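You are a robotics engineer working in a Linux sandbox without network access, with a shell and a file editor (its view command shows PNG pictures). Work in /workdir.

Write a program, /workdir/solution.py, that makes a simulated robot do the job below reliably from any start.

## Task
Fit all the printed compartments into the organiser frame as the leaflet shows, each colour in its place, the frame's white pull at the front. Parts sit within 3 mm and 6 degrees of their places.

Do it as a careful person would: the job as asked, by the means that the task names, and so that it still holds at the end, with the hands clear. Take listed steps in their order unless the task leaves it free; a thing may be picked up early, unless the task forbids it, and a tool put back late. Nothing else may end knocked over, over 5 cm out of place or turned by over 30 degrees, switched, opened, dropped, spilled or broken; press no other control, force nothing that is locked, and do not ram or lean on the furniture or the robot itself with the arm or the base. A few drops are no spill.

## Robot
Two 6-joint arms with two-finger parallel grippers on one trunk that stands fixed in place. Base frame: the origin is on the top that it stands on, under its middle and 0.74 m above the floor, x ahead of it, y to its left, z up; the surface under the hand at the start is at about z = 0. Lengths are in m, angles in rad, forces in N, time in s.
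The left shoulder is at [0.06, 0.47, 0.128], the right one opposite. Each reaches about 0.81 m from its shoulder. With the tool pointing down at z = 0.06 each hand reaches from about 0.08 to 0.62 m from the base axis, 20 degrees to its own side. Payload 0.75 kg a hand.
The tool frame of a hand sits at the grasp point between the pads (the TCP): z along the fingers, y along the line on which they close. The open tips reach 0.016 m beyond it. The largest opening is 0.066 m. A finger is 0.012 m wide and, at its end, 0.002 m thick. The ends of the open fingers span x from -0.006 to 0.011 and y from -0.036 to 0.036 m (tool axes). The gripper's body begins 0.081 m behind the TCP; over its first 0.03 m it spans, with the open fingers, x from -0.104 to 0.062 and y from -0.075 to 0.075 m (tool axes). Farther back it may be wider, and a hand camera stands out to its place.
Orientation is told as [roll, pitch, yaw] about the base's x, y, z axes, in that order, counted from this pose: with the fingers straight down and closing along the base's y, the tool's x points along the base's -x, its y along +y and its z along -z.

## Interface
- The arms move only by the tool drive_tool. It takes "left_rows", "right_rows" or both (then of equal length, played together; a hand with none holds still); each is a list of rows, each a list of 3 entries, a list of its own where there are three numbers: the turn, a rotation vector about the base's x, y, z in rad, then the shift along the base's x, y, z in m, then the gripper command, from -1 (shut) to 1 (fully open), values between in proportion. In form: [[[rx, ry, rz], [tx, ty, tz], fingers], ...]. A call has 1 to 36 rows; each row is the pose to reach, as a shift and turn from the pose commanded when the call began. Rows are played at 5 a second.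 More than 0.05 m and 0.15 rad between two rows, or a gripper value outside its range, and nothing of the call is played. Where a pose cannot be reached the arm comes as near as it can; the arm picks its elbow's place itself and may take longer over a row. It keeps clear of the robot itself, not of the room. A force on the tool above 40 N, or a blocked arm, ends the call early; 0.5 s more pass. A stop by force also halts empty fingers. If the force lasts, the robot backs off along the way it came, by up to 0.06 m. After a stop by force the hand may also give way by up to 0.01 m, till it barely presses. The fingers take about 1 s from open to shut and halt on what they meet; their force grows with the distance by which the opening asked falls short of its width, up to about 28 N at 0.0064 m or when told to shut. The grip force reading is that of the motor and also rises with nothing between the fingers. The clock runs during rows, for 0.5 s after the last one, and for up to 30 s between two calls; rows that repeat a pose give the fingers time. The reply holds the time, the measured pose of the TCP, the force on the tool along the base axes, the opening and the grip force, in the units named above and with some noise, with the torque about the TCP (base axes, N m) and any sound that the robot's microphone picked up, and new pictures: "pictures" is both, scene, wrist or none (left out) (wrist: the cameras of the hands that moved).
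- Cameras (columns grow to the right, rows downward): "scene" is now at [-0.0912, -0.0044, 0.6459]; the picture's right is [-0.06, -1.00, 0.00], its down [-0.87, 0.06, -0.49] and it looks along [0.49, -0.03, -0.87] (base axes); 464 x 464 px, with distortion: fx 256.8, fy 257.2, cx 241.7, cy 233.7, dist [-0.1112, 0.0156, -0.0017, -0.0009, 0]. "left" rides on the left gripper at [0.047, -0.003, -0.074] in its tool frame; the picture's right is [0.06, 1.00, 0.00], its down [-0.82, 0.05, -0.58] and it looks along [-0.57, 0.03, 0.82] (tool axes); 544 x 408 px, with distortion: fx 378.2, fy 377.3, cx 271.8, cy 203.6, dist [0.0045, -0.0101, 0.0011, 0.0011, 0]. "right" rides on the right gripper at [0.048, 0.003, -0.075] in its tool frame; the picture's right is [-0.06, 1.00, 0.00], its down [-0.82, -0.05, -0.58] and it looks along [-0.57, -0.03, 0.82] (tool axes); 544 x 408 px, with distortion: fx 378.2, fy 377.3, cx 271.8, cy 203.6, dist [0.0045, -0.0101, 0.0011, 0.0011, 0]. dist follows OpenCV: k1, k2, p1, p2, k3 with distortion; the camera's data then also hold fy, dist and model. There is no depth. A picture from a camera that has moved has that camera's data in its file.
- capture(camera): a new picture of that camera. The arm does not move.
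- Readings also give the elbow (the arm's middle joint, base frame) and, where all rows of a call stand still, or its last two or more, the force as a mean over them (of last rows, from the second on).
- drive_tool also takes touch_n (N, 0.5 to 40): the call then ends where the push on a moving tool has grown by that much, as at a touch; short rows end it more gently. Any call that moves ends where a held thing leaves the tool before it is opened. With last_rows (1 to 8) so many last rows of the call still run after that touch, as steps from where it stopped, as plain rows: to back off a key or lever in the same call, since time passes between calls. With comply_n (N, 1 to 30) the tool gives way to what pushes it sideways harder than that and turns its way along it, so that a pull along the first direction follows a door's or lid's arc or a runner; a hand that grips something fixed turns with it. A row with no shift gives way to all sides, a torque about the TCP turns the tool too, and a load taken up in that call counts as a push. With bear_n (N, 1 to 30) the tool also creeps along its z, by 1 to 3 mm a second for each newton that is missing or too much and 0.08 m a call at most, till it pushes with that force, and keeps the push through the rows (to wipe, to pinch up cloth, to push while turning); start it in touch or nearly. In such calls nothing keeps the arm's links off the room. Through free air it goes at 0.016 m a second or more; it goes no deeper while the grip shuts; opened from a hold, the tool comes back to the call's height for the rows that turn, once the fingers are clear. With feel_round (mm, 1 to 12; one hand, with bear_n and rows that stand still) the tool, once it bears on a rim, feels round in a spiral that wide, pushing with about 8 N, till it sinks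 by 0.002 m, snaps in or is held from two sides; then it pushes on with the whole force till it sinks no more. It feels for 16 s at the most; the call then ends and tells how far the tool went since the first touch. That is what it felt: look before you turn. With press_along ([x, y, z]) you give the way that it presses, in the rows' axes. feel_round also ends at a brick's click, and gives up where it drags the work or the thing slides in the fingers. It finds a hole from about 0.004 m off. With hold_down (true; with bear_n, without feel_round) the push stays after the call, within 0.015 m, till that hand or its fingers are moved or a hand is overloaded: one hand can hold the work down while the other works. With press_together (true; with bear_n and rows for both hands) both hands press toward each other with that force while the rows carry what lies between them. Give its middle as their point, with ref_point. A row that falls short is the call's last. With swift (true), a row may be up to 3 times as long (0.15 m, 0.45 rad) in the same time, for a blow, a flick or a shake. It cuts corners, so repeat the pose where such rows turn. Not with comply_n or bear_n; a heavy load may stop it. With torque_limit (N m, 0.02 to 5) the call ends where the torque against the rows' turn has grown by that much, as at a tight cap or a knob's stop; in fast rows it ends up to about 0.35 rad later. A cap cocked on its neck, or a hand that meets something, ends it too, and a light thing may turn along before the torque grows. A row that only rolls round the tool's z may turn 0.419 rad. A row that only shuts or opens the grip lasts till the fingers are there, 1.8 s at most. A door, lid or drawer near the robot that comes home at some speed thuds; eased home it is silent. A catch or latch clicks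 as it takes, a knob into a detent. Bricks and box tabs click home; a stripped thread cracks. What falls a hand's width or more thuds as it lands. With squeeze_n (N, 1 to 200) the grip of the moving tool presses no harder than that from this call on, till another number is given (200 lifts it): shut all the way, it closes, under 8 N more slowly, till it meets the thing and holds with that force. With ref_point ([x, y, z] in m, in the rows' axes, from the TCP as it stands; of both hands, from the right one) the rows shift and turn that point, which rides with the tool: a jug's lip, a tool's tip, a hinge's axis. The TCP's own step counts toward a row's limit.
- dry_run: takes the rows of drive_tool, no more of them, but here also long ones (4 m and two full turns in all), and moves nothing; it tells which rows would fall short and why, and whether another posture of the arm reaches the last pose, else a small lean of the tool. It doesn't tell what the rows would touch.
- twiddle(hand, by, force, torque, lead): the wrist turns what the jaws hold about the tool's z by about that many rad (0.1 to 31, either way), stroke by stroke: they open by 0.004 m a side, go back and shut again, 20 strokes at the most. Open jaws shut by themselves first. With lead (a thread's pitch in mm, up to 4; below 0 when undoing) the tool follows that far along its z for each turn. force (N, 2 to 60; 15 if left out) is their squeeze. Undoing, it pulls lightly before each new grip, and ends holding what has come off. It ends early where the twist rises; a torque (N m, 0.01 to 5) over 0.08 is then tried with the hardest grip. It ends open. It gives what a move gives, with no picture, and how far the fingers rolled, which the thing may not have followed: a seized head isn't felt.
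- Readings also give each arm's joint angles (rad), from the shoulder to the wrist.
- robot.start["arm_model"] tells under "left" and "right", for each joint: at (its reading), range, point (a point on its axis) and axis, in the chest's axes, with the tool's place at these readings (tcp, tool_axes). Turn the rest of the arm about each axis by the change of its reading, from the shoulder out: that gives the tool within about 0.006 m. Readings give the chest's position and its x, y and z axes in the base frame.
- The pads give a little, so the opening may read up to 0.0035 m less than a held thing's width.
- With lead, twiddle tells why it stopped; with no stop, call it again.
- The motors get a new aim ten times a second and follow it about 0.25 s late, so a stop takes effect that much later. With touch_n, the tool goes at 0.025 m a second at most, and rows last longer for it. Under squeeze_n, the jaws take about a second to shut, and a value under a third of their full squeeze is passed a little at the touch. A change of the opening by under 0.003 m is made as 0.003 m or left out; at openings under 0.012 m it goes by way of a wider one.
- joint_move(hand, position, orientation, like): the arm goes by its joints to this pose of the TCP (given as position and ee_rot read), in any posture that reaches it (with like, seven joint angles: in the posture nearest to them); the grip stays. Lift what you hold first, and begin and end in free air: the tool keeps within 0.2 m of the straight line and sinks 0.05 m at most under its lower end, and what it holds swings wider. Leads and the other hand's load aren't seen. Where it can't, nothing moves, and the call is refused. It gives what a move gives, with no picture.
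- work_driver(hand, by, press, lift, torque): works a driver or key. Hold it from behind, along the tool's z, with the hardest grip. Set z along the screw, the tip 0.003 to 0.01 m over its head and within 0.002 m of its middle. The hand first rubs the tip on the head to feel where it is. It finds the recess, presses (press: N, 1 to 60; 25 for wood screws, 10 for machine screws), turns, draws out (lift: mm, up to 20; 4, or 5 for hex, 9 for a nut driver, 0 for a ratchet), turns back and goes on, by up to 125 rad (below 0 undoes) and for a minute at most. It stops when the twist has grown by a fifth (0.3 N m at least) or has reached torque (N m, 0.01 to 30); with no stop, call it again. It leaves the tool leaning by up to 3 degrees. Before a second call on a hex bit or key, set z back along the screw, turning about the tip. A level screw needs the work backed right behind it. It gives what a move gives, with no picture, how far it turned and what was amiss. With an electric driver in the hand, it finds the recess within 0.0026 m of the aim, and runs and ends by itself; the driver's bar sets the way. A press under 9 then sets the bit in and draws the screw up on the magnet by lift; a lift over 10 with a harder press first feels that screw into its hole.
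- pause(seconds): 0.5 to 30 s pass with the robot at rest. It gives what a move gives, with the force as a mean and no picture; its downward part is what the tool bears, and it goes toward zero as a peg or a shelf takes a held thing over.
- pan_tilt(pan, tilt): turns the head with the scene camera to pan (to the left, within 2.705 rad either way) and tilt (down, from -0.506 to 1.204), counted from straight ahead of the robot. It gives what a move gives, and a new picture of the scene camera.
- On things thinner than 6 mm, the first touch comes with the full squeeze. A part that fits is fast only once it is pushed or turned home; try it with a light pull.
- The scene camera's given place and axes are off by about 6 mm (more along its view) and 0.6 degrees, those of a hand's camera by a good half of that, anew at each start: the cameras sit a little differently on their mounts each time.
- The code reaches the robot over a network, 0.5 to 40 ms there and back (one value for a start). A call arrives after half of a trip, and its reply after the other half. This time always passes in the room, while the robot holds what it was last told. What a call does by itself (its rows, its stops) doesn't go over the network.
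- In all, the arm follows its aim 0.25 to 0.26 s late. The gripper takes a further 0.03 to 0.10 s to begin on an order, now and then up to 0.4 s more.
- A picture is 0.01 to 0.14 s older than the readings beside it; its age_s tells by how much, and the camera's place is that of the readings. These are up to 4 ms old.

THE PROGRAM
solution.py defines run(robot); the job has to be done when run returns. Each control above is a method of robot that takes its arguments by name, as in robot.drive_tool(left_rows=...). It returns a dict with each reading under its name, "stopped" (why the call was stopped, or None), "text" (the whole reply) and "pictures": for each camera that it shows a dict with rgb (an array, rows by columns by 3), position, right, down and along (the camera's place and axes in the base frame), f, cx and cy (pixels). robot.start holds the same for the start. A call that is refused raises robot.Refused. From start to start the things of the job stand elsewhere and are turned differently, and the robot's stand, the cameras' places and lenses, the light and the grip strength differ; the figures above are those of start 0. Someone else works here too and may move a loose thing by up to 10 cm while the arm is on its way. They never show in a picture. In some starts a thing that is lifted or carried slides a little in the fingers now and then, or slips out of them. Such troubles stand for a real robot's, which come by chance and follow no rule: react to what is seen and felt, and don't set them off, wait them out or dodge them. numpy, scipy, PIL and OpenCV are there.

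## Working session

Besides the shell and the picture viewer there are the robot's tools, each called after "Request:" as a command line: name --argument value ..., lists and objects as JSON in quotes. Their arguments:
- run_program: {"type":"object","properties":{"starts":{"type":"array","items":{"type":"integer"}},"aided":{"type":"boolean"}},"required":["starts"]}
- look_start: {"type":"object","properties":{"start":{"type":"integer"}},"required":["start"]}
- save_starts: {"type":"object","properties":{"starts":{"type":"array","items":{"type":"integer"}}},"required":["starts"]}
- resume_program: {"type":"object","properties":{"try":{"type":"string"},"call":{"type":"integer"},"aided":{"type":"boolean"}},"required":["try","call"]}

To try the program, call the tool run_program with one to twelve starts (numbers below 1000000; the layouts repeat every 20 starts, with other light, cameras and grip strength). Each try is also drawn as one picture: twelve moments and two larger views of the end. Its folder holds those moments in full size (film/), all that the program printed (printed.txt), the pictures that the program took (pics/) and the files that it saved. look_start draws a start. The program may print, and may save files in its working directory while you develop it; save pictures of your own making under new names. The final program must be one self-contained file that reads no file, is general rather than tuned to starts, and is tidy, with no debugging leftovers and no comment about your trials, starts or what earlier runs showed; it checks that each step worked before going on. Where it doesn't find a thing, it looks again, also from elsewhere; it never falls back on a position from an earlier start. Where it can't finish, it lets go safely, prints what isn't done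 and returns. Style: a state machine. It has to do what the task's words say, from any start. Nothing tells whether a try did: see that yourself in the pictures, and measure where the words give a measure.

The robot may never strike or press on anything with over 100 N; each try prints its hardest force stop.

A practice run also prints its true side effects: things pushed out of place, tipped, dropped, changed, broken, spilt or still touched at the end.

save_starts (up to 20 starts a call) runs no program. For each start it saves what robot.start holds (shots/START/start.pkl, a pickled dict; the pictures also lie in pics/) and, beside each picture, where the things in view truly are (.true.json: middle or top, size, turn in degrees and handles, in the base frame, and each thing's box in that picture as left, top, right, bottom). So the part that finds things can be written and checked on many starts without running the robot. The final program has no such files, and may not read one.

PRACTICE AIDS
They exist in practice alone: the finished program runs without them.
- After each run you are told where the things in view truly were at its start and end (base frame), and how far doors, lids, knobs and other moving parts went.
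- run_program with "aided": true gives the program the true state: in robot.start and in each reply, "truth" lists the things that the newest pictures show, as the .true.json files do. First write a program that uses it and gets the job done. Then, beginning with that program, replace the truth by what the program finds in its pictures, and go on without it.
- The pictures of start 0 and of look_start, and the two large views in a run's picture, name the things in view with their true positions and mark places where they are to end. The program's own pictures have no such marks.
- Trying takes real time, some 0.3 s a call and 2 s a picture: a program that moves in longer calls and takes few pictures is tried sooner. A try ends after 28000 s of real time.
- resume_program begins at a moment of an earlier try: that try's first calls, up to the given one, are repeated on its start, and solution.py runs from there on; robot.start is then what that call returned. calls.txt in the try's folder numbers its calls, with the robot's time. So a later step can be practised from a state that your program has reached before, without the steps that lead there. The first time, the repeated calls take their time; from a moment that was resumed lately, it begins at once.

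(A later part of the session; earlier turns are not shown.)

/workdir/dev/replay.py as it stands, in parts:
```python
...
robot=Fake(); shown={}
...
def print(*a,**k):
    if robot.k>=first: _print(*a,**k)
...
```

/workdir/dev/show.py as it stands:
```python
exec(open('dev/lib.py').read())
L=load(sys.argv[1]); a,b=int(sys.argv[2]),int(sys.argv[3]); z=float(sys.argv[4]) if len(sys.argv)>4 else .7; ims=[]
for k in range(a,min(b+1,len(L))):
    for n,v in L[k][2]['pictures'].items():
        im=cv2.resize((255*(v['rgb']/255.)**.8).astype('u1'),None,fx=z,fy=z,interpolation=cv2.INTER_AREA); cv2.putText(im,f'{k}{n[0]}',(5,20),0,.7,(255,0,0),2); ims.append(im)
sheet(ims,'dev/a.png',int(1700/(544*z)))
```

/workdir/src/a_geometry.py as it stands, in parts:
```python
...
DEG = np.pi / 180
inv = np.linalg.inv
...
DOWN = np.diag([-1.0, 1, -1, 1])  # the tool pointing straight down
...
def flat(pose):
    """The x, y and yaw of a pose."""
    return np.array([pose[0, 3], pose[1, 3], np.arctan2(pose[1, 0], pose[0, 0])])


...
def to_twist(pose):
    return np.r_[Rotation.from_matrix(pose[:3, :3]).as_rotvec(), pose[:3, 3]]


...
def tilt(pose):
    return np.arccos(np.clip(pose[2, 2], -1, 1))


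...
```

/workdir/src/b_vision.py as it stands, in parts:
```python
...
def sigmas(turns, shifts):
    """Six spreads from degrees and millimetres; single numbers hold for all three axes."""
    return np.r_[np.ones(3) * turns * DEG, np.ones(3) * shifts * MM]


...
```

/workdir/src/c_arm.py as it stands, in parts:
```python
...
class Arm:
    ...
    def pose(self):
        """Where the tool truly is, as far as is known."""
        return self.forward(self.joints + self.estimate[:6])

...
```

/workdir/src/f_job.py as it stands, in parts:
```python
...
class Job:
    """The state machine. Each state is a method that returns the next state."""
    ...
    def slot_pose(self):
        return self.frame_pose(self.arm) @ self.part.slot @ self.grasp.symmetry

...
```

Request:
run_program --starts '[39,0,1,2,3,4]'

```text
start 39: the program ran to its end; ended at 469 s after 193 calls; force stops 0; side effects: none; picture: runs/016_start39/film.png
truly, at the start (base frame, m): organiser frame middle [0.312, -0.01, 0.014], turned -91.0 degrees; corner compartment middle [0.435, 0.334, 0.028], turned -3.0 degrees; long compartment middle [0.438, -0.29, 0.028], turned -81.0 degrees; square compartment middle [0.217, -0.256, 0.028], turned 37.0 degrees; double compartment middle [0.438, 0.192, 0.028], turned -93.0 degrees; double compartment middle [0.326, -0.251, 0.028], turned 9.0 degrees; double compartment middle [0.249, 0.22, 0.028], turned -3.0 degrees; square compartment middle [0.331, 0.196, 0.028], turned -99.0 degrees; square compartment middle [0.231, -0.326, 0.028], turned -86.0 degrees; corner compartment middle [0.343, -0.367, 0.028], turned -81.0 degrees; square compartment middle [0.245, 0.329, 0.028], turned 133.0 degrees; square compartment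 middle [0.33, 0.307, 0.028], turned -83.0 degrees; parts board middle [0.334, -0.305, 0.005], turned -81.0 degrees; parts board middle [0.357, 0.275, 0.005], turned -93.0 degrees; leaflet middle [0.625, -0.015, 0.133], turned -90.0 degrees
truly, at the end (base frame, m): organiser frame middle [0.287, -0.019, 0.014], turned -95.0 degrees; corner compartment middle [0.343, 0.044, 0.027], turned -95.0 degrees; long compartment middle [0.357, -0.07, 0.027], turned -95.0 degrees; square compartment middle [0.229, 0.031, 0.027], turned 85.0 degrees; double compartment middle [0.293, -0.02, 0.027], turned -94.0 degrees; double compartment middle [0.31, -0.088, 0.027], turned 86.0 degrees; double compartment middle [0.255, 0.074, 0.027], turned 86.0 degrees; square compartment middle [0.274, 0.028, 0.027], turned -95.0 degrees; square compartment middle [0.268, -0.062, 0.027], turned -95.0 degrees; corner compartment middle [0.243, -0.083, 0.027], turned -95.0 degrees; square compartment middle [0.319, 0.024, 0.027], turned 85.0 degrees; square compartment middle [0.225, -0.013, 0.027], turned -95.0 degrees; parts board middle [0.334, -0.305, 0.005], turned -81.0 degrees; parts board middle [0.357, 0.275, 0.005], turned -93.0 degrees
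carry: @23 DROP teal 9
carry: @68 DROP red 6
carry: @131 DROP pink 15
appr 135 pink direct tilt 14
carry: @152 DROP yellow 5
unseated yellow 174
appr 178 yellow seated tilt 1
doubt 191 ['pink']
appr 192 pink seated tilt 1
ins 2 3 2 2 3 2 2 2 2 11 3
All compartments are fitted.
real 627 s

start 0: the program ran to its end; ended at 509 s after 220 calls; force stops 0; side effects: none; picture: runs/016_start0/film.png
truly, at the start (base frame, m): organiser frame middle [0.376, -0.045, 0.014], turned -90.0 degrees; corner compartment middle [0.412, 0.293, 0.028], turned 2.0 degrees; long compartment middle [0.438, -0.354, 0.028], turned -91.0 degrees; square compartment middle [0.229, -0.265, 0.028], turned -83.0 degrees; double compartment middle [0.447, 0.174, 0.028], turned 142.0 degrees; double compartment middle [0.338, -0.284, 0.028], turned -28.0 degrees; double compartment middle [0.237, 0.164, 0.028], turned 2.0 degrees; square compartment middle [0.321, 0.147, 0.028], turned -94.0 degrees; square compartment middle [0.228, -0.355, 0.028], turned -96.0 degrees; corner compartment middle [0.331, -0.414, 0.028], turned -91.0 degrees; square compartment middle [0.232, 0.32, 0.028], turned 28.0 degrees; square compartment middle [0.31, 0.257, 0.028], turned -78.0 degrees; parts board middle [0.333, -0.352, 0.005], turned -91.0 degrees; parts board middle [0.34, 0.228, 0.005], turned -88.0 degrees; leaflet middle [0.625, -0.065, 0.133], turned -90.0 degrees
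truly, at the end (base frame, m): organiser frame middle [0.288, -0.041, 0.014], turned -94.0 degrees; corner compartment middle [0.345, 0.023, 0.027], turned -94.0 degrees; long compartment middle [0.358, -0.092, 0.027], turned -94.0 degrees; square compartment middle [0.23, 0.008, 0.027], turned 176.0 degrees; double compartment middle [0.295, -0.042, 0.027], turned 86.0 degrees; double compartment middle [0.312, -0.111, 0.027], turned 86.0 degrees; double compartment middle [0.256, 0.052, 0.027], turned 86.0 degrees; square compartment middle [0.275, 0.005, 0.027], turned -94.0 degrees; square compartment middle [0.269, -0.084, 0.027], turned -4.0 degrees; corner compartment middle [0.244, -0.105, 0.027], turned -94.0 degrees; square compartment middle [0.321, 0.001, 0.027], turned -4.0 degrees; square compartment middle [0.227, -0.037, 0.027], turned -95.0 degrees; parts board middle [0.333, -0.352, 0.005], turned -91.0 degrees; parts board middle [0.34, 0.228, 0.005], turned -88.0 degrees
carry: @23 DROP teal 18
grip: @65 the red part is not where it was
carry: @100 DROP purple 15
appr 104 purple direct tilt 34
carry: @133 DROP white 9
appr 137 white direct tilt 17
carry: @154 DROP pink 3
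carry: @177 DROP yellow 13
carry: @204 DROP grey 4
ins 2 3 2 2 4 2 2 2 2 9 2
All compartments are fitted.
real 687 s

start 1: the program ran to its end; ended at 1505 s after 642 calls; force stops 0; side effects: none; picture: runs/016_start1/film.png
truly, at the start (base frame, m): organiser frame middle [0.367, 0.076, 0.014], turned -92.0 degrees; corner compartment middle [0.458, 0.425, 0.028], turned 3.0 degrees; long compartment middle [0.494, -0.236, 0.028], turned -93.0 degrees; square compartment middle [0.289, -0.139, 0.028], turned -85.0 degrees; double compartment middle [0.474, 0.284, 0.028], turned -87.0 degrees; double compartment middle [0.392, -0.175, 0.028], turned -3.0 degrees; double compartment middle [0.284, 0.295, 0.028], turned 3.0 degrees; square compartment middle [0.357, 0.281, 0.028], turned 180.0 degrees; square compartment middle [0.275, -0.244, 0.028], turned 30.0 degrees; corner compartment middle [0.386, -0.292, 0.028], turned -93.0 degrees; square compartment middle [0.278, 0.435, 0.028], turned -83.0 degrees; square compartment middle [0.357, 0.389, 0.028], turned -77.0 degrees; parts board middle [0.389, -0.23, 0.005], turned -93.0 degrees; parts board middle [0.386, 0.36, 0.005], turned -87.0 degrees; leaflet middle [0.673, 0.082, 0.133], turned -90.0 degrees
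truly, at the end (base frame, m): organiser frame middle [0.33, 0.032, 0.014], turned -98.0 degrees; corner compartment middle [0.39, 0.092, 0.027], turned -98.0 degrees; long compartment middle [0.397, -0.023, 0.027], turned -98.0 degrees; square compartment middle [0.312, -0.415, 0.019], turned -91.0 degrees; double compartment middle [0.337, 0.03, 0.027], turned -98.0 degrees; double compartment middle [0.349, -0.039, 0.027], turned 82.0 degrees; double compartment middle [0.313, 0.283, 0.028], turned 91.0 degrees; square compartment middle [0.292, 0.114, 0.03], turned 130.0 degrees; square compartment middle [0.307, -0.01, 0.027], turned 82.0 degrees; corner compartment middle [0.282, -0.029, 0.027], turned -98.0 degrees; square compartment middle [0.364, 0.073, 0.027], turned 172.0 degrees; square compartment middle [0.27, 0.04, 0.027], turned -98.0 degrees; parts board middle [0.386, 0.36, 0.005], turned -87.0 degrees; parts board middle [0.389, -0.23, 0.005], turned -93.0 degrees
carry: @37 DROP orange 6
appr 41 orange direct tilt 44
carry: @84 DROP yellow 9
carry: @120 DROP green 18
approach: @124 the left hand finds no grip on the green part
approach: @128 the left hand finds no grip on the green part
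approach: @133 the left hand finds no grip on the green part
approach: @137 the left hand finds no grip on the green part
approach: @142 the left hand finds no grip on the green part
approach: @149 the left hand finds no grip on the green part
carry: @167 the frame is not where it was
carry: @182 the frame is not where it was
carry: @200 the frame is not where it was
carry: @217 the frame is not where it was
carry: @236 the frame is not where it was
carry: @253 the frame is not where it was
carry: @270 the frame is not where it was
insert: @331 the yellow part catches on a rim
insert: @376 the yellow part catches on a rim
insert: @423 the yellow part catches on a rim
insert: @470 the yellow part catches on a rim
insert: @515 the yellow part catches on a rim
insert: @562 the yellow part catches on a rim
insert: @608 the yellow part catches on a rim
carry: @624 DROP grey 2
doubt 641 ['green', 'white', 'yellow']
ins 3 2 3 3 3 2 4 4
Not fitted: green, white, yellow
real 2097 s

start 2: the program ran to its end; ended at 751 s after 258 calls; force stops 0; side effects: none; picture: runs/016_start2/film.png
truly, at the start (base frame, m): organiser frame middle [0.419, 0.067, 0.014], turned -9.0 degrees; corner compartment middle [0.468, 0.45, 0.028], turned -119.0 degrees; long compartment middle [0.482, -0.236, 0.028], turned -89.0 degrees; square compartment middle [0.27, -0.157, 0.028], turned -81.0 degrees; double compartment middle [0.461, 0.271, 0.028], turned 169.0 degrees; double compartment middle [0.376, -0.184, 0.028], turned 1.0 degrees; double compartment middle [0.288, 0.304, 0.028], turned 1.0 degrees; square compartment middle [0.371, 0.286, 0.028], turned -95.0 degrees; square compartment middle [0.272, -0.247, 0.028], turned -94.0 degrees; corner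 compartment middle [0.379, -0.301, 0.028], turned -89.0 degrees; square compartment middle [0.285, 0.444, 0.028], turned -85.0 degrees; square compartment middle [0.363, 0.395, 0.028], turned -79.0 degrees; parts board middle [0.377, -0.239, 0.005], turned -89.0 degrees; parts board middle [0.391, 0.366, 0.005], turned -89.0 degrees; leaflet middle [0.682, 0.157, 0.133], turned -90.0 degrees
truly, at the end (base frame, m): organiser frame middle [0.288, 0.021, 0.014], turned -89.0 degrees; corner compartment middle [0.339, 0.089, 0.027], turned -89.0 degrees; long compartment middle [0.437, -0.038, 0.019], turned -85.0 degrees; square compartment middle [0.226, 0.066, 0.027], turned -90.0 degrees; double compartment middle [0.293, 0.021, 0.027], turned 91.0 degrees; double compartment middle [0.317, -0.047, 0.027], turned 91.0 degrees; double compartment middle [0.248, 0.11, 0.027], turned 90.0 degrees; square compartment middle [0.271, 0.065, 0.027], turned -179.0 degrees; square compartment middle [0.273, -0.024, 0.027], turned 1.0 degrees; corner compartment middle [0.249, -0.047, 0.027], turned -89.0 degrees; square compartment middle [0.316, 0.066, 0.027], turned -179.0 degrees; square compartment middle [0.226, 0.021, 0.027], turned -89.0 degrees; parts board middle [0.391, 0.366, 0.005], turned -89.0 degrees; parts board middle [0.377, -0.239, 0.005], turned -89.0 degrees
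carry: @24 DROP teal 9
approach: @30 the right hand finds no grip on the teal part
approach: @39 the teal part is not where it was
approach: @44 the right hand finds no grip on the teal part
approach: @49 the right hand finds no grip on the teal part
approach: @53 the right hand finds no grip on the teal part
approach: @62 the right hand finds no grip on the teal part
grip: @82 the blue part is not between the fingers
carry: @128 DROP purple 14
appr 132 purple direct tilt 35
unseated purple 141
appr 143 purple rescue2 tilt 0
grip: @172 the green part is not where it was
carry: @182 DROP green 6
appr 186 green rescue44 tilt 89
doubt 257 ['teal']
ins 2 2 2 2 2 3 3 2 2 3 2
Not fitted: teal
real 985 s

start 3: the program ran to its end; ended at 877 s after 374 calls; force stops 1, the hardest at 40 N; side effects: none; picture: runs/016_start3/film.png
truly, at the start (base frame, m): organiser frame middle [0.372, -0.054, 0.014], turned -99.0 degrees; corner compartment middle [0.477, 0.265, 0.028], turned 14.0 degrees; long compartment middle [0.494, -0.344, 0.028], turned -87.0 degrees; square compartment middle [0.292, -0.291, 0.028], turned 63.0 degrees; double compartment middle [0.496, 0.134, 0.028], turned -77.0 degrees; double compartment middle [0.388, -0.277, 0.028], turned 176.0 degrees; double compartment middle [0.296, 0.176, 0.028], turned -1.0 degrees; square compartment middle [0.378, 0.155, 0.028], turned -97.0 degrees; square compartment middle [0.284, -0.362, 0.028], turned -92.0 degrees; corner compartment middle [0.393, -0.412, 0.028], turned -87.0 degrees; square compartment middle [0.287, 0.284, 0.028], turned 132.0 degrees; square compartment middle [0.374, 0.265, 0.028], turned -81.0 degrees; parts board middle [0.402, 0.234, 0.005], turned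 -91.0 degrees; parts board middle [0.389, -0.35, 0.005], turned -87.0 degrees; leaflet middle [0.672, -0.025, 0.133], turned -88.0 degrees
truly, at the end (base frame, m): organiser frame middle [0.269, -0.028, 0.014], turned -91.0 degrees; corner compartment middle [0.321, 0.039, 0.027], turned -91.0 degrees; long compartment middle [0.341, -0.074, 0.027], turned -91.0 degrees; square compartment middle [0.209, 0.019, 0.027], turned 89.0 degrees; double compartment middle [0.275, -0.027, 0.027], turned -91.0 degrees; double compartment middle [0.297, -0.096, 0.027], turned -91.0 degrees; double compartment middle [0.231, 0.064, 0.027], turned 89.0 degrees; square compartment middle [0.254, 0.017, 0.027], turned -90.0 degrees; square compartment middle [0.252, -0.072, 0.027], turned -90.0 degrees; corner compartment middle [0.229, -0.094, 0.027], turned -91.0 degrees; square compartment middle [0.299, 0.016, 0.027], turned 89.0 degrees; square compartment middle [0.21, -0.026, 0.032], turned -91.0 degrees; parts board middle [0.389, -0.35, 0.005], turned -87.0 degrees; parts board middle [0.402, 0.234, 0.005], turned -91.0 degrees
slide_frame: @10 the frame is not where it was
carry: @53 DROP blue 4
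carry: @115 DROP green 6
appr 119 green direct tilt 22
carry: @147 DROP pink 18
approach: @151 the right hand finds no grip on the pink part
approach: @155 the right hand finds no grip on the pink part
approach: @161 the right hand finds no grip on the pink part
approach: @167 the right hand finds no grip on the pink part
approach: @174 the right hand finds no grip on the pink part
approach: @181 the right hand finds no grip on the pink part
carry: @191 DROP yellow 15
insert: @236 the yellow part catches on a rim
insert: @287 the yellow part catches on a rim
insert: @337 the right arm stopped: stopped in row 5 (right hand): the fo
doubt 373 ['pink']
ins 2 2 3 2 6 3 2 2 3 3
Not fitted: pink
real 1329 s

start 4: the program ran to its end; ended at 588 s after 249 calls; force stops 0; side effects: none; picture: runs/016_start4/film.png
truly, at the start (base frame, m): organiser frame middle [0.345, 0.041, 0.014], turned -94.0 degrees; corner compartment middle [0.426, 0.376, 0.028], turned -2.0 degrees; long compartment middle [0.444, -0.238, 0.028], turned -79.0 degrees; square compartment middle [0.222, -0.193, 0.028], turned -71.0 degrees; double compartment middle [0.431, 0.233, 0.028], turned -92.0 degrees; double compartment middle [0.33, -0.203, 0.028], turned 11.0 degrees; double compartment middle [0.242, 0.261, 0.028], turned -2.0 degrees; square compartment middle [0.324, 0.237, 0.028], turned -98.0 degrees; square compartment middle [0.238, -0.282, 0.028], turned -84.0 degrees; corner compartment middle [0.334, -0.356, 0.028], turned 102.0 degrees; square compartment middle [0.23, 0.405, 0.028], turned -27.0 degrees; square compartment middle [0.336, 0.334, 0.028], turned 10.0 degrees; parts board middle [0.34, -0.258, 0.005], turned -79.0 degrees; parts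 board middle [0.349, 0.317, 0.005], turned -92.0 degrees; leaflet middle [0.627, 0.031, 0.133], turned -89.0 degrees
truly, at the end (base frame, m): organiser frame middle [0.279, 0.023, 0.014], turned -89.0 degrees; corner compartment middle [0.329, 0.092, 0.027], turned -89.0 degrees; long compartment middle [0.354, -0.02, 0.027], turned -89.0 degrees; square compartment middle [0.216, 0.066, 0.027], turned -89.0 degrees; double compartment middle [0.285, 0.024, 0.027], turned -88.0 degrees; double compartment middle [0.31, -0.044, 0.027], turned 91.0 degrees; double compartment middle [0.237, 0.113, 0.027], turned 91.0 degrees; square compartment middle [0.261, 0.068, 0.027], turned -89.0 degrees; square compartment middle [0.263, -0.022, 0.027], turned -89.0 degrees; corner compartment middle [0.242, -0.045, 0.027], turned -88.0 degrees; square compartment middle [0.306, 0.069, 0.027], turned -89.0 degrees; square compartment middle [0.217, 0.021, 0.027], turned 1.0 degrees; parts board middle [0.349, 0.317, 0.005], turned -92.0 degrees; parts board middle [0.341, -0.257, 0.005], turned -79.0 degrees
carry: @22 the teal part has shifted in the fingers
carry: @62 DROP blue 16
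appr 66 blue direct tilt 17
carry: @84 DROP red 11
carry: @148 DROP pink 15
lower: @224 the frame is not where it was
ins 3 2 2 2 4 2 2 2 2 34 5 2
All compartments are fitted.
real 794 s
```

```bash
cd /workdir && HOOK=hook_drop python dev/replay.py 016_start4 226 "" 178 2>&1 | grep -v "fit fit_part" | cut -c1-150 | head -90
```

```text
   [178] fit sight_frame n4112 sup 0.60 cnt 272 [-0.3  0.4  0.  -0.7 -0.2  1.4] spread 0.07 0.10
[179] entered r at [217.  55.  78.] err [ 0.9  0.4  0.  -0.2  0.1  6.1] w42.6
[180] insert r at [217.  55.  93.] err [ 0.2  0.3 -0.4  0.1 -0.7  2.1] w42.6
[181] ease r at [216.  50.  90.] err [ 0.1  0.4 -0.4 -0.9 -0.8 -1.3] w42.6
   [181] fit sight_frame n4112 sup 0.63 cnt 324 [ 0.3 -0.4 -0.1  0.3  0.3 -1.6] spread 0.05 0.10
[182] ease r at [219.  52.  93.] err [ 0.1 -0.4  0.4  1.2  0.5  3.5] w42.6
   [182] fit sight_frame n4112 sup 0.64 cnt 319 [-0.1  0.  -0.  -0.  -0.1  0.1] spread 0.05 0.10
[183] ease r at [216.  51.  86.] err [ 0.1  0.4 -0.2 -1.8 -0.3 -3.3] w42.6
   [183] fit sight_frame n4112 sup 0.62 cnt 319 [ 0.1  0.  -0.   0.1  0.1  0.1] spread 0.05 0.09
[184] entered r at [217.  55.  79.] err [ 0.9 -0.2  0.2 -0.8  3.   8.1] w42.6
   [185] fit sight_frame n4112 sup 0.61 cnt 291 [-0.1 -0.1 -0.1  0.   0.3 -0.1] spread 0.06 0.09
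[186] entered r at [219.  58.  78.] err [ 0.5 -0.5  0.2  1.1  1.6  7.5] w42.6
[187] insert r at [218.  57.  96.] err [-0.1 -0.4  0.1  0.8  0.7  6.2] w42.6
[188] ease r at [220.  53.  89.] err [-0.4 -0.3  0.1  1.4 -0.4 -0.8] w42.6
   [188] fit sight_frame n4112 sup 0.60 cnt 302 [-0.   0.3  0.2  0.2 -0.9  0.3] spread 0.05 0.09
[189] ease r at [218.  53.  94.] err [ 0.4  0.2 -0.1 -0.4  0.9  3.9] w42.6
   [189] fit sight_frame n4112 sup 0.60 cnt 305 [ 0.2 -0.1 -0.   0.2  0.4 -0.3] spread 0.05 0.10
[190] entered r at [218.  56.  79.] err [ 1.4 -0.3  0.  -0.3  3.4  7.8] w42.6
   [191] fit sight_frame n4112 sup 0.59 cnt 275 [-0.4  0.   0.1 -0.9 -0.3  1.4] spread 0.06 0.10
[192] entered r at [218.  57.  78.] err [ 0.6 -0.3 -0.1  1.   1.5  6.2] w42.6
[193] insert r at [218.  56.  95.] err [-0.  -0.2 -0.   0.9  0.3  3.6] w42.6
[194] ease r at [216.  50.  91.] err [-0.1 -0.1  0.1  0.9 -0.8  0.2] w42.6
   [194] fit sight_frame n4112 sup 0.64 cnt 328 [ 0.3  0.  -0.1  0.8 -0.  -1.3] spread 0.05 0.10
[195] ease r at [215.  51.  87.] err [ 0.1  0.1  0.  -1.3  0.4 -2.7] w42.6
   [195] fit sight_frame n4112 sup 0.63 cnt 324 [ 0.1 -0.1  0.   0.   0.3  0.1] spread 0.05 0.09
[196] entered r at [216.  55.  79.] err [ 1.  -0.1  0.1  0.2  3.3  7.8] w42.6
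   [197] fit sight_frame n4112 sup 0.60 cnt 289 [-0.2 -0.2 -0.2  0.5  0.4 -0.5] spread 0.06 0.09
[198] entered r at [218.  58.  78.] err [ 0.4 -0.4  0.1  0.2  1.8  7.7] w42.6
[199] insert r at [218.  56.  89.] err [-0.3 -0.1 -0.1 -0.3 -0.  -0.3] w42.6
[200] ease r at [221.  51.  87.] err [-0.3 -0.  -0.3  1.5 -0.6 -1.9] w42.6
   [200] fit sight_frame n4112 sup 0.61 cnt 306 [ 0.3  0.2  0.2 -0.5 -0.8  0.1] spread 0.05 0.10
[201] ease r at [218.  52.  93.] err [ 0.4  0.1  0.  -1.1  1.   3.3] w42.6
   [201] fit sight_frame n4112 sup 0.60 cnt 307 [ 0.   0.  -0.  -0.   0.   0.3] spread 0.05 0.10
[202] ease r at [220.  50.  92.] err [-0.1 -0.4  0.   1.5 -0.5  2. ] w42.6
   [202] fit sight_frame n4112 sup 0.63 cnt 307 [-0.   0.  -0.  -0.1 -0.   0.1] spread 0.05 0.10
[203] entered r at [217.  50.  68.] err [-0.3  0.4  0.1 -1.8 -0.6 -3.4] w42.6
[204] lower r at [215.  56.  62.] err [-0.   0.4 -0.  -2.7  0.5 -1.7] w42.6
   [204] fit sight_frame n4112 sup 0.55 cnt 200 [-0.2 -0.3  0.3 -0.4 -0.3 -0. ] spread 0.07 0.16
[205] lower r at [216.  54.  66.] err [-0.6  0.3  0.2 -3.1 -0.8 -4.9] w42.6
[206] lower r at [216.  54.  59.] err [-0.2  0.2  0.1 -2.7 -0.8 -4.5] w42.6
   [206] fit sight_frame n4112 sup 0.56 cnt 193 [ 0.2 -0.1  0.3  0.  -0.3 -0.2] spread 0.07 0.15
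[208] release r at [216.  51.  96.] err [-0.4  0.3  0.  -1.1 -0.3 -4.1] w53.6
   [208] search 0.94 [ 1.6 -0.3  1. ]
   [208] fit sight_frame n4112 sup 0.57 cnt 395 [-0.1  0.4 -0.7  0.9  0.9 -0.1] spread 0.05 0.09
[209] travel r at [ 337. -295.  142.] err [-0.9 -0.9  0.4 -2.7  0.3  9.3] w65.6
   [209] search 0.82 [2. 0. 1.]
   [209] search 0.81 [ 0.  -1.3  0. ]
[210] grip r at [ 371. -362.   81.] err [ 0.4  0.2 -0.3 -0.8  2.2  0.5] w65.6
   [210] search 0.49 [0. 0. 0.]
[211] grip r at [ 372. -364.   51.] err [ 0.1 -0.2  0.3 -0.8 -0.2  0.1] w65.6
[214] travel r at [224. -40. 114.] err [-1.6  1.3  0.1  1.6 -0.9 -5.4] w42.9
   [214] fit sight_frame n4244 sup 0.63 cnt 192 [ 0.4 -0.4  0.4 -1.5  1.3 -0.7] spread 0.11 0.27
[215] ease r at [221. -42.  90.] err [ 0.3  0.2 -0.2  1.5 -1.9 -0.4] w42.9
   [215] fit sight_frame n4244 sup 0.55 cnt 184 [ 0.1  0.2  0.1  0.2  0.3 -0.2] spread 0.12 0.25
[216] ease r at [219. -40.  91.] err [-0.2 -0.2  0.2  0.1  0.3  0.7] w42.9
   [216] fit sight_frame n4244 sup 0.57 cnt 183 [-0.   0.1 -0.   0.3 -0.2  0.1] spread 0.12 0.24
[217] entered r at [221. -36.  86.] err [ 1.8 -0.4 -0.3  1.2  4.7 14.6] w42.7
   [218] fit sight_frame n4244 sup 0.60 cnt 183 [-0.3  0.2 -0.   0.4  0.1  0.7] spread 0.11 0.22
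[219] entered r at [219. -40.  72.] err [ 0.2  0.  -0.5 -0.2 -0.2  0.4] w42.9
[220] lower r at [219. -39.  71.] err [ 0.2 -0.2 -1.  -2.  -0.6  7. ] w42.7
   [220] fit sight_frame n4244 sup 0.52 cnt 136 [ 0.8 -0.4  0.  -0.7  3.2 -1.4] spread 0.11 0.23
[221] lower r at [222. -36.  74.] err [-0.7  0.3 -2.5  1.  -4.5  4.2] w42.9
[222] lower r at [220. -36.  71.] err [-0.5  0.3 -2.3 -1.  -4.3  8.8] w42.9
   [222] fit sight_frame n4244 sup 0.55 cnt 166 [ 0.3  0.1 -0.1  1.7  4.6 -0.5] spread 0.11 0.20
[223] lower r at [225. -27.  72.] err [-0.8  0.6 -2.9 -0.2 -4.3  3.3] w42.9
[224] lower r at [225. -26.  71.] err [-0.2  0.4 -2.8 -0.2 -3.5  9.4] w42.9
   [224] fit sight_frame n4244 sup 0.41 cnt 141 [ 0.1 -0.1 -1.   3.7  4.4 -0.1] spread 0.13 0.22
   [224] fit sight_frame n4244 sup 0.45 cnt 156 [-0.7 -0.9 -1.   3.2  7.2  1.3] spread 0.12 0.21
lower: @224 the frame is not where it was
[225] park r at [ 268. -458.  207.] err [-0.3 -0.9  0.1 -1.7  2.   7.3] w42.9
   [226] fit find_frame n4244 sup 0.63 cnt 900 [ 0.   0.   1.   0.6 -7.3  0. ] spread 0.09 0.60
end
[array([-0.1,  0.5, -1. ,  1.3,  0.2, -1.1]), array([ 0.1, -0.4,  0.1,  1.9, -3.3,  2.9])] [array([-2., -0.], dtype=float32), array([-2.8, -3.2], dtyp
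```

```bash
cd /workdir && cat > dev/hook_off.py <<'EOF'
_ss=Job.sight_slot
def sight_slot(self,p):
    o=_ss(self,p); print(f'      [{len(self.robot.log)-1}] OFFSET',to_twist(o)/sigmas(1,1),'yaw of slot %.0f tool %.0f'%(flat(self.slot_pose())[2]/DEG,flat(self.arm.pose@DOWN)[2]/DEG)); return o
Job.sight_slot=sight_slot
EOF
HOOK="hook_drop hook_off" python dev/replay.py 016_start4 226 183,185,218,220 168 2>&1 | grep -E "OFFSET|entered|lower" | cut -c1-150
```

```text
      [169] OFFSET [-0.5 -0.   0.5 -1.3  2.  64.1] yaw of slot 3 tool 4
      [170] OFFSET [ 0.1 -0.  -0.2  0.5 -0.1 45.3] yaw of slot 3 tool 3
[171] entered r at [217.  57.  78.] err [ 1.4  0.2 -0.  -0.6  2.3  7.8] w42.6
      [172] OFFSET [ 1.4 -0.1 -0.2 -0.2  3.6 32.2] yaw of slot 3 tool 3
[173] entered r at [217.  56.  78.] err [ 1.1  0.2 -0.2 -0.4  1.1  7.3] w42.6
      [175] OFFSET [ 0.   0.3  0.1  0.1 -3.5 41.3] yaw of slot 3 tool 3
      [176] OFFSET [-0.2 -0.4  0.1  0.4 -1.4 45.3] yaw of slot 3 tool 4
[177] entered r at [217.  57.  78.] err [ 1.3  0.2  0.  -0.5  3.1  7.2] w42.6
      [178] OFFSET [ 1.5 -0.3 -0.   0.5  2.4 30.9] yaw of slot 3 tool 4
[179] entered r at [217.  55.  78.] err [ 0.9  0.4  0.  -0.2  0.1  6.1] w42.6
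      [181] OFFSET [-0.1  0.9 -0.3 -2.  -5.2 44.3] yaw of slot 3 tool 3
      [182] OFFSET [ 0.2 -0.4  0.4  1.3 -3.4 47.4] yaw of slot 3 tool 4
      [183] OFFSET [ 0.1  0.3 -0.2 -2.4 -4.3 40.7] yaw of slot 3 tool 3
[184] entered r at [217.  55.  79.] err [ 0.9 -0.2  0.2 -0.8  3.   8.1] w42.6
      [185] OFFSET [ 1.1 -0.2  0.2 -0.8 -0.7 33.2] yaw of slot 3 tool 4
[186] entered r at [219.  58.  78.] err [ 0.5 -0.5  0.2  1.1  1.6  7.5] w42.6
      [188] OFFSET [-0.4 -0.6 -0.   2.5 -2.4 42.8] yaw of slot 3 tool 3
      [189] OFFSET [ 0.2  0.3 -0.   0.  -2.  48.2] yaw of slot 3 tool 3
[190] entered r at [218.  56.  79.] err [ 1.4 -0.3  0.  -0.3  3.4  7.8] w42.6
      [191] OFFSET [ 1.6 -0.4 -0.1  1.9  2.1 31.6] yaw of slot 3 tool 3
[192] entered r at [218.  57.  78.] err [ 0.6 -0.3 -0.1  1.   1.5  6.2] w42.6
      [194] OFFSET [-0.4 -0.1  0.2 -1.6 -5.5 45.5] yaw of slot 3 tool 4
      [195] OFFSET [ 0.1  0.2  0.  -3.1 -4.1 41.2] yaw of slot 3 tool 4
[196] entered r at [216.  55.  79.] err [ 1.  -0.1  0.1  0.2  3.3  7.8] w42.6
      [197] OFFSET [ 1.3  0.   0.3 -1.9 -0.6 33.3] yaw of slot 3 tool 4
[198] entered r at [218.  58.  78.] err [ 0.4 -0.4  0.1  0.2  1.8  7.7] w42.6
      [200] OFFSET [-0.6 -0.2 -0.5  3.4 -5.1 41.8] yaw of slot 3 tool 3
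      [201] OFFSET [ 0.3  0.1  0.   0.1 -3.5 46.8] yaw of slot 3 tool 4
      [202] OFFSET [-0.1 -0.4  0.   2.9 -5.3 46. ] yaw of slot 3 tool 4
[203] entered r at [217.  50.  68.] err [-0.3  0.4  0.1 -1.8 -0.6 -3.4] w42.6
[204] lower r at [215.  56.  62.] err [-0.   0.4 -0.  -2.7  0.5 -1.7] w42.6
      [204] OFFSET [ 0.2  0.5 -0.4 -2.5  1.1 16.5] yaw of slot 4 tool 4
[205] lower r at [216.  54.  66.] err [-0.6  0.3  0.2 -3.1 -0.8 -4.9] w42.6
[206] lower r at [216.  54.  59.] err [-0.2  0.2  0.1 -2.7 -0.8 -4.5] w42.6
      [206] OFFSET [-0.3  0.1 -0.1 -0.9 -1.3 13.5] yaw of slot 4 tool 4
      [214] OFFSET [-1.8 -1.8 -1.1  3.6  1.4 67.9] yaw of slot -86 tool 93
      [215] OFFSET [ 0.1  0.2 -0.3  3.5 -0.2 43.7] yaw of slot -86 tool 94
      [216] OFFSET [ 0.3 -0.1  0.3  0.9 -1.1 44.7] yaw of slot -86 tool 95
[217] entered r at [221. -36.  86.] err [ 1.8 -0.4 -0.3  1.2  4.7 14.6] w42.7
      [218] OFFSET [ 0.8  4.2 -0.1 -5.8  0.2 37.6] yaw of slot -87 tool 94
[219] entered r at [219. -40.  72.] err [ 0.2  0.  -0.5 -0.2 -0.2  0.4] w42.9
[220] lower r at [219. -39.  71.] err [ 0.2 -0.2 -1.  -2.  -0.6  7. ] w42.7
      [220] OFFSET [ 0.7 -4.9 -0.9  6.3 -1.7 28.1] yaw of slot -87 tool 93
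[221] lower r at [222. -36.  74.] err [-0.7  0.3 -2.5  1.  -4.5  4.2] w42.9
[222] lower r at [220. -36.  71.] err [-0.5  0.3 -2.3 -1.  -4.3  8.8] w42.9
      [222] OFFSET [ 0.5 -2.9 -2.2  6.3 -2.8 27.8] yaw of slot -87 tool 92
[223] lower r at [225. -27.  72.] err [-0.8  0.6 -2.9 -0.2 -4.3  3.3] w42.9
[224] lower r at [225. -26.  71.] err [-0.2  0.4 -2.8 -0.2 -3.5  9.4] w42.9
lower: @224 the frame is not where it was
```

View /workdir/dev/a.png

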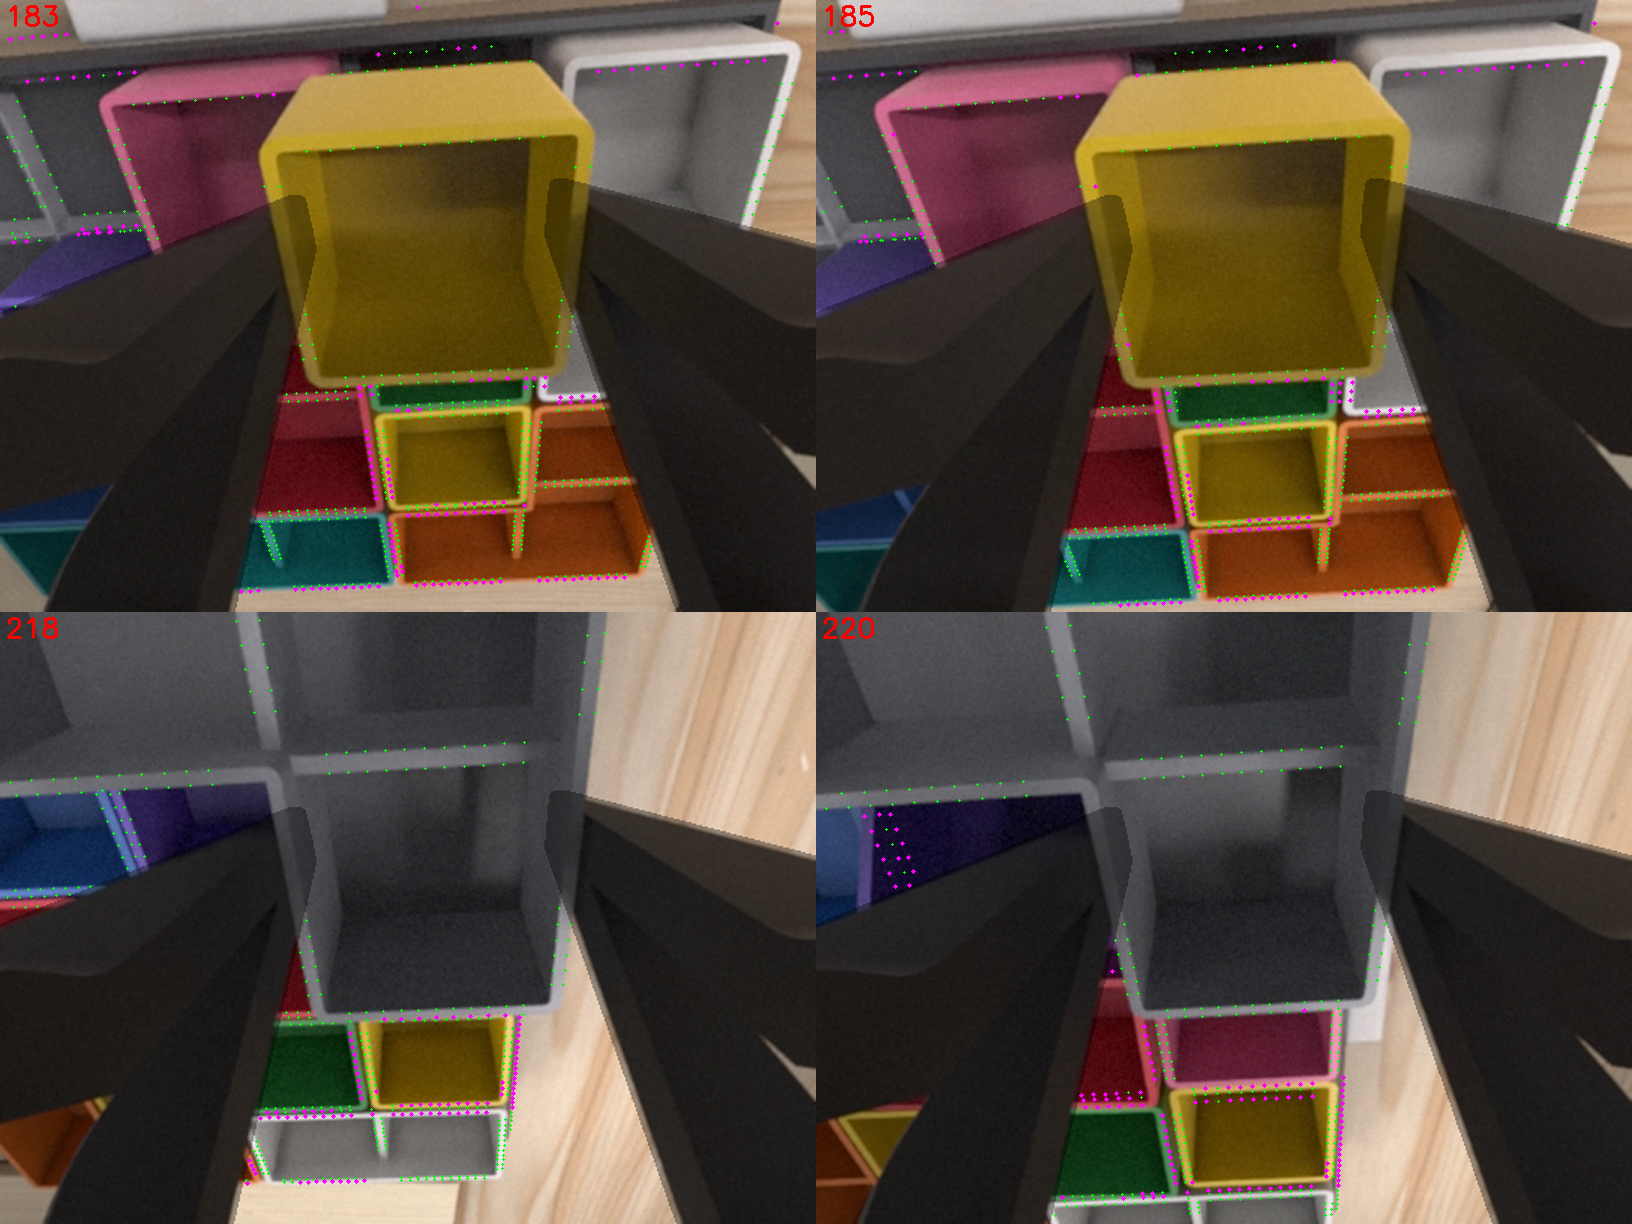

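```bash
cd /workdir && cat > dev/hook_app.py <<'EOF'
_nb=Job.neighbours
def neighbours(self,p):
    o=_nb(self,p); print(f'      [{len(self.robot.log)-1}] SEEN {self.part.colour} in frame',to_twist(inv(self.arm.frame)@self.seen)/sigmas(1,1),'slot',self.part.slot[:3,3]*1000,'tilt %.0f'%(tilt(self.seen)/DEG),'base',self.seen[:3,3]*1000)
    global LAST; LAST=(self,o); return o
Job.neighbours=neighbours
EOF
HOOK="hook_drop hook_app" python dev/replay.py 016_start1 150 124,128 120 2>&1 | grep -E "SEEN|approach" | cut -c1-170; cp dev/a.png /tmp/a1.png
HOOK="hook_drop hook_app" python dev/replay.py 016_start2 63 30,44 24 2>&1 | grep -E "SEEN|approach" | cut -c1-170; cp dev/a.png /tmp/a2.png
HOOK="hook_drop hook_app" python dev/replay.py 016_start3 182 151,155 147 2>&1 | grep -E "SEEN|approach" | cut -c1-170; cp dev/a.png /tmp/a3.png
python -c "
import cv2,numpy as np
cv2.imwrite('dev/a.png',cv2.resize(np.vstack([cv2.imread(f'/tmp/a{i}.png') for i in (1,2,3)]),None,fx=.75,fy=.75,interpolation=cv2.INTER_AREA))"
```

```text
      [124] SEEN green in frame [ 90.   30.4  36.2 -59.3 -45.9  33.4] slot [-45.  -22.5   8. ] tilt 93 base [234.9  91.7  33.8]
approach: @124 the left hand finds no grip on the green part
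      [128] SEEN green in frame [ 86.   34.3  32.1 -57.8 -42.8  27.1] slot [-45.  -22.5   8. ] tilt 91 base [238.4  90.5  27.2]
approach: @128 the left hand finds no grip on the green part
      [133] SEEN green in frame [ 85.   35.6  32.1 -55.3 -41.5  29. ] slot [-45.  -22.5   8. ] tilt 90 base [238.4  87.4  29.5]
approach: @133 the left hand finds no grip on the green part
      [137] SEEN green in frame [ 85.3  33.9  32.9 -54.4 -41.4  29.3] slot [-45.  -22.5   8. ] tilt 90 base [239.2  86.5  29.5]
approach: @137 the left hand finds no grip on the green part
      [142] SEEN green in frame [ 42.4 102.   97.  -58.1 -66.7  27.7] slot [-45.  -22.5   8. ] tilt 92 base [214.2  91.7  27.7]
approach: @142 the left hand finds no grip on the green part
      [149] SEEN green in frame [ 86.8  32.5  32.9 -57.6 -40.   20.8] slot [-45.  -22.5   8. ] tilt 91 base [240.2  89.7  21.1]
approach: @149 the left hand finds no grip on the green part
      [30] SEEN teal in frame [ 92.9  39.5 -38.3 170.9 122.9  63. ] slot [45.  67.5  8. ] tilt 98 base [ 420.  -147.9   63.4]
approach: @30 the right hand finds no grip on the teal part
approach: @39 the teal part is not where it was
      [44] SEEN teal in frame [ 86.  -27.3   7.2 129.3 134.5  39.6] slot [45.  67.5  8. ] tilt 90 base [ 432.9 -104.7   39.4]
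approach: @44 the right hand finds no grip on the teal part
      [49] SEEN teal in frame [-22.7 105.9  98.4 107.5  98.2  67.4] slot [45.  67.5  8. ] tilt 90 base [395.3 -83.5  67.8]
approach: @49 the right hand finds no grip on the teal part
      [53] SEEN teal in frame [ 87.3 -15.7  -1.9 138.  133.2  24.8] slot [45.  67.5  8. ] tilt 89 base [ 432.4 -113.7   24.9]
approach: @53 the right hand finds no grip on the teal part
      [62] SEEN teal in frame [-22.2 107.6  96.5 107.7  97.8  69.8] slot [45.  67.5  8. ] tilt 92 base [396.2 -82.7  69.7]
approach: @62 the right hand finds no grip on the teal part
      [151] SEEN pink in frame [ 87.    6.3  -1.9 -20.6 -45.4  26.4] slot [  0.  -67.5   8. ] tilt 87 base [241.7 -11.8  26.3]
approach: @151 the right hand finds no grip on the pink part
      [155] SEEN pink in frame [ 74.3  73.   69.4 -41.6 -66.   22.5] slot [  0.  -67.5   8. ] tilt 95 base [223.9   9.3  23.6]
approach: @155 the right hand finds no grip on the pink part
      [161] SEEN pink in frame [ 87.2  13.6  -7.9 -20.2 -48.6  29.2] slot [  0.  -67.5   8. ] tilt 88 base [239.1 -12.   30.8]
approach: @161 the right hand finds no grip on the pink part
      [167] SEEN pink in frame [ 86.2   2.2  -0.1 -18.2 -48.5  34.9] slot [  0.  -67.5   8. ] tilt 86 base [238.2 -14.1  35.1]
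approach: @167 the right hand finds no grip on the pink part
      [174] SEEN pink in frame [ 87.    7.   -2.3 -20.5 -47.3  29.3] slot [  0.  -67.5   8. ] tilt 87 base [241.  -11.9  30.2]
approach: @174 the right hand finds no grip on the pink part
      [181] SEEN pink in frame [ 90.5   8.5  -2.9 -18.4 -47.2  33.2] slot [  0.  -67.5   8. ] tilt 91 base [240.5 -13.7  34.3]
approach: @181 the right hand finds no grip on the pink part
```

View /workdir/dev/a.png

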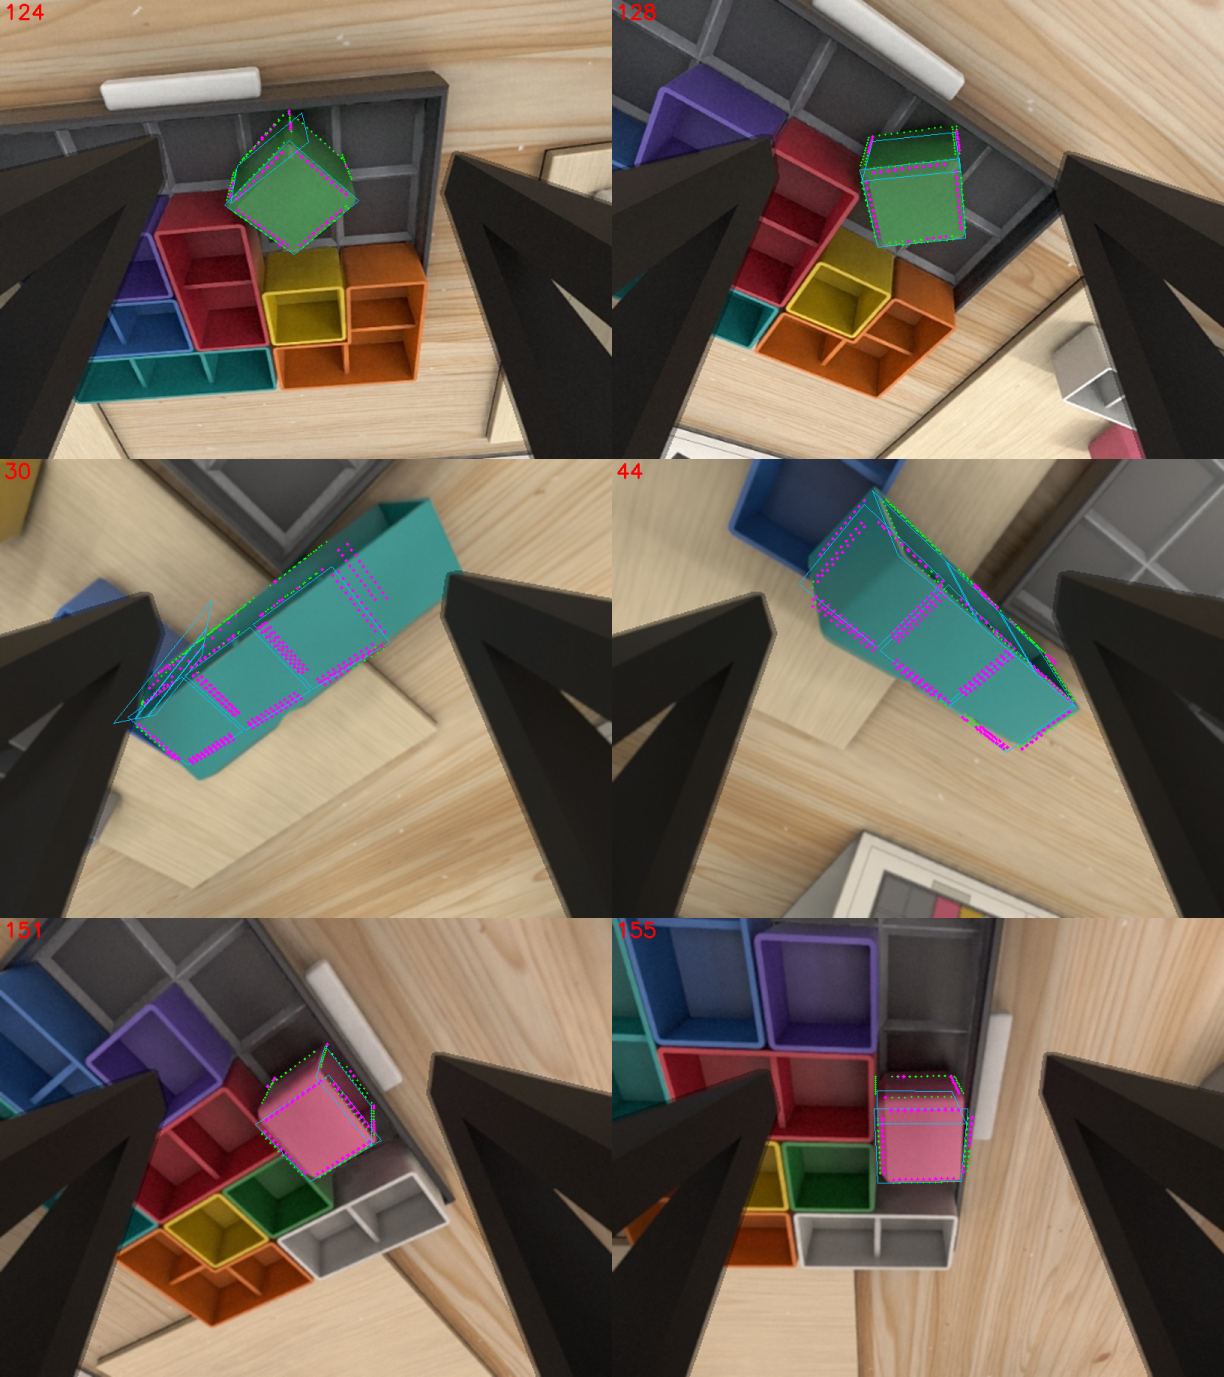

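```bash
cd /workdir && python dev/show.py 016_start2 27 64 0.75
```

```text
(no output)
```

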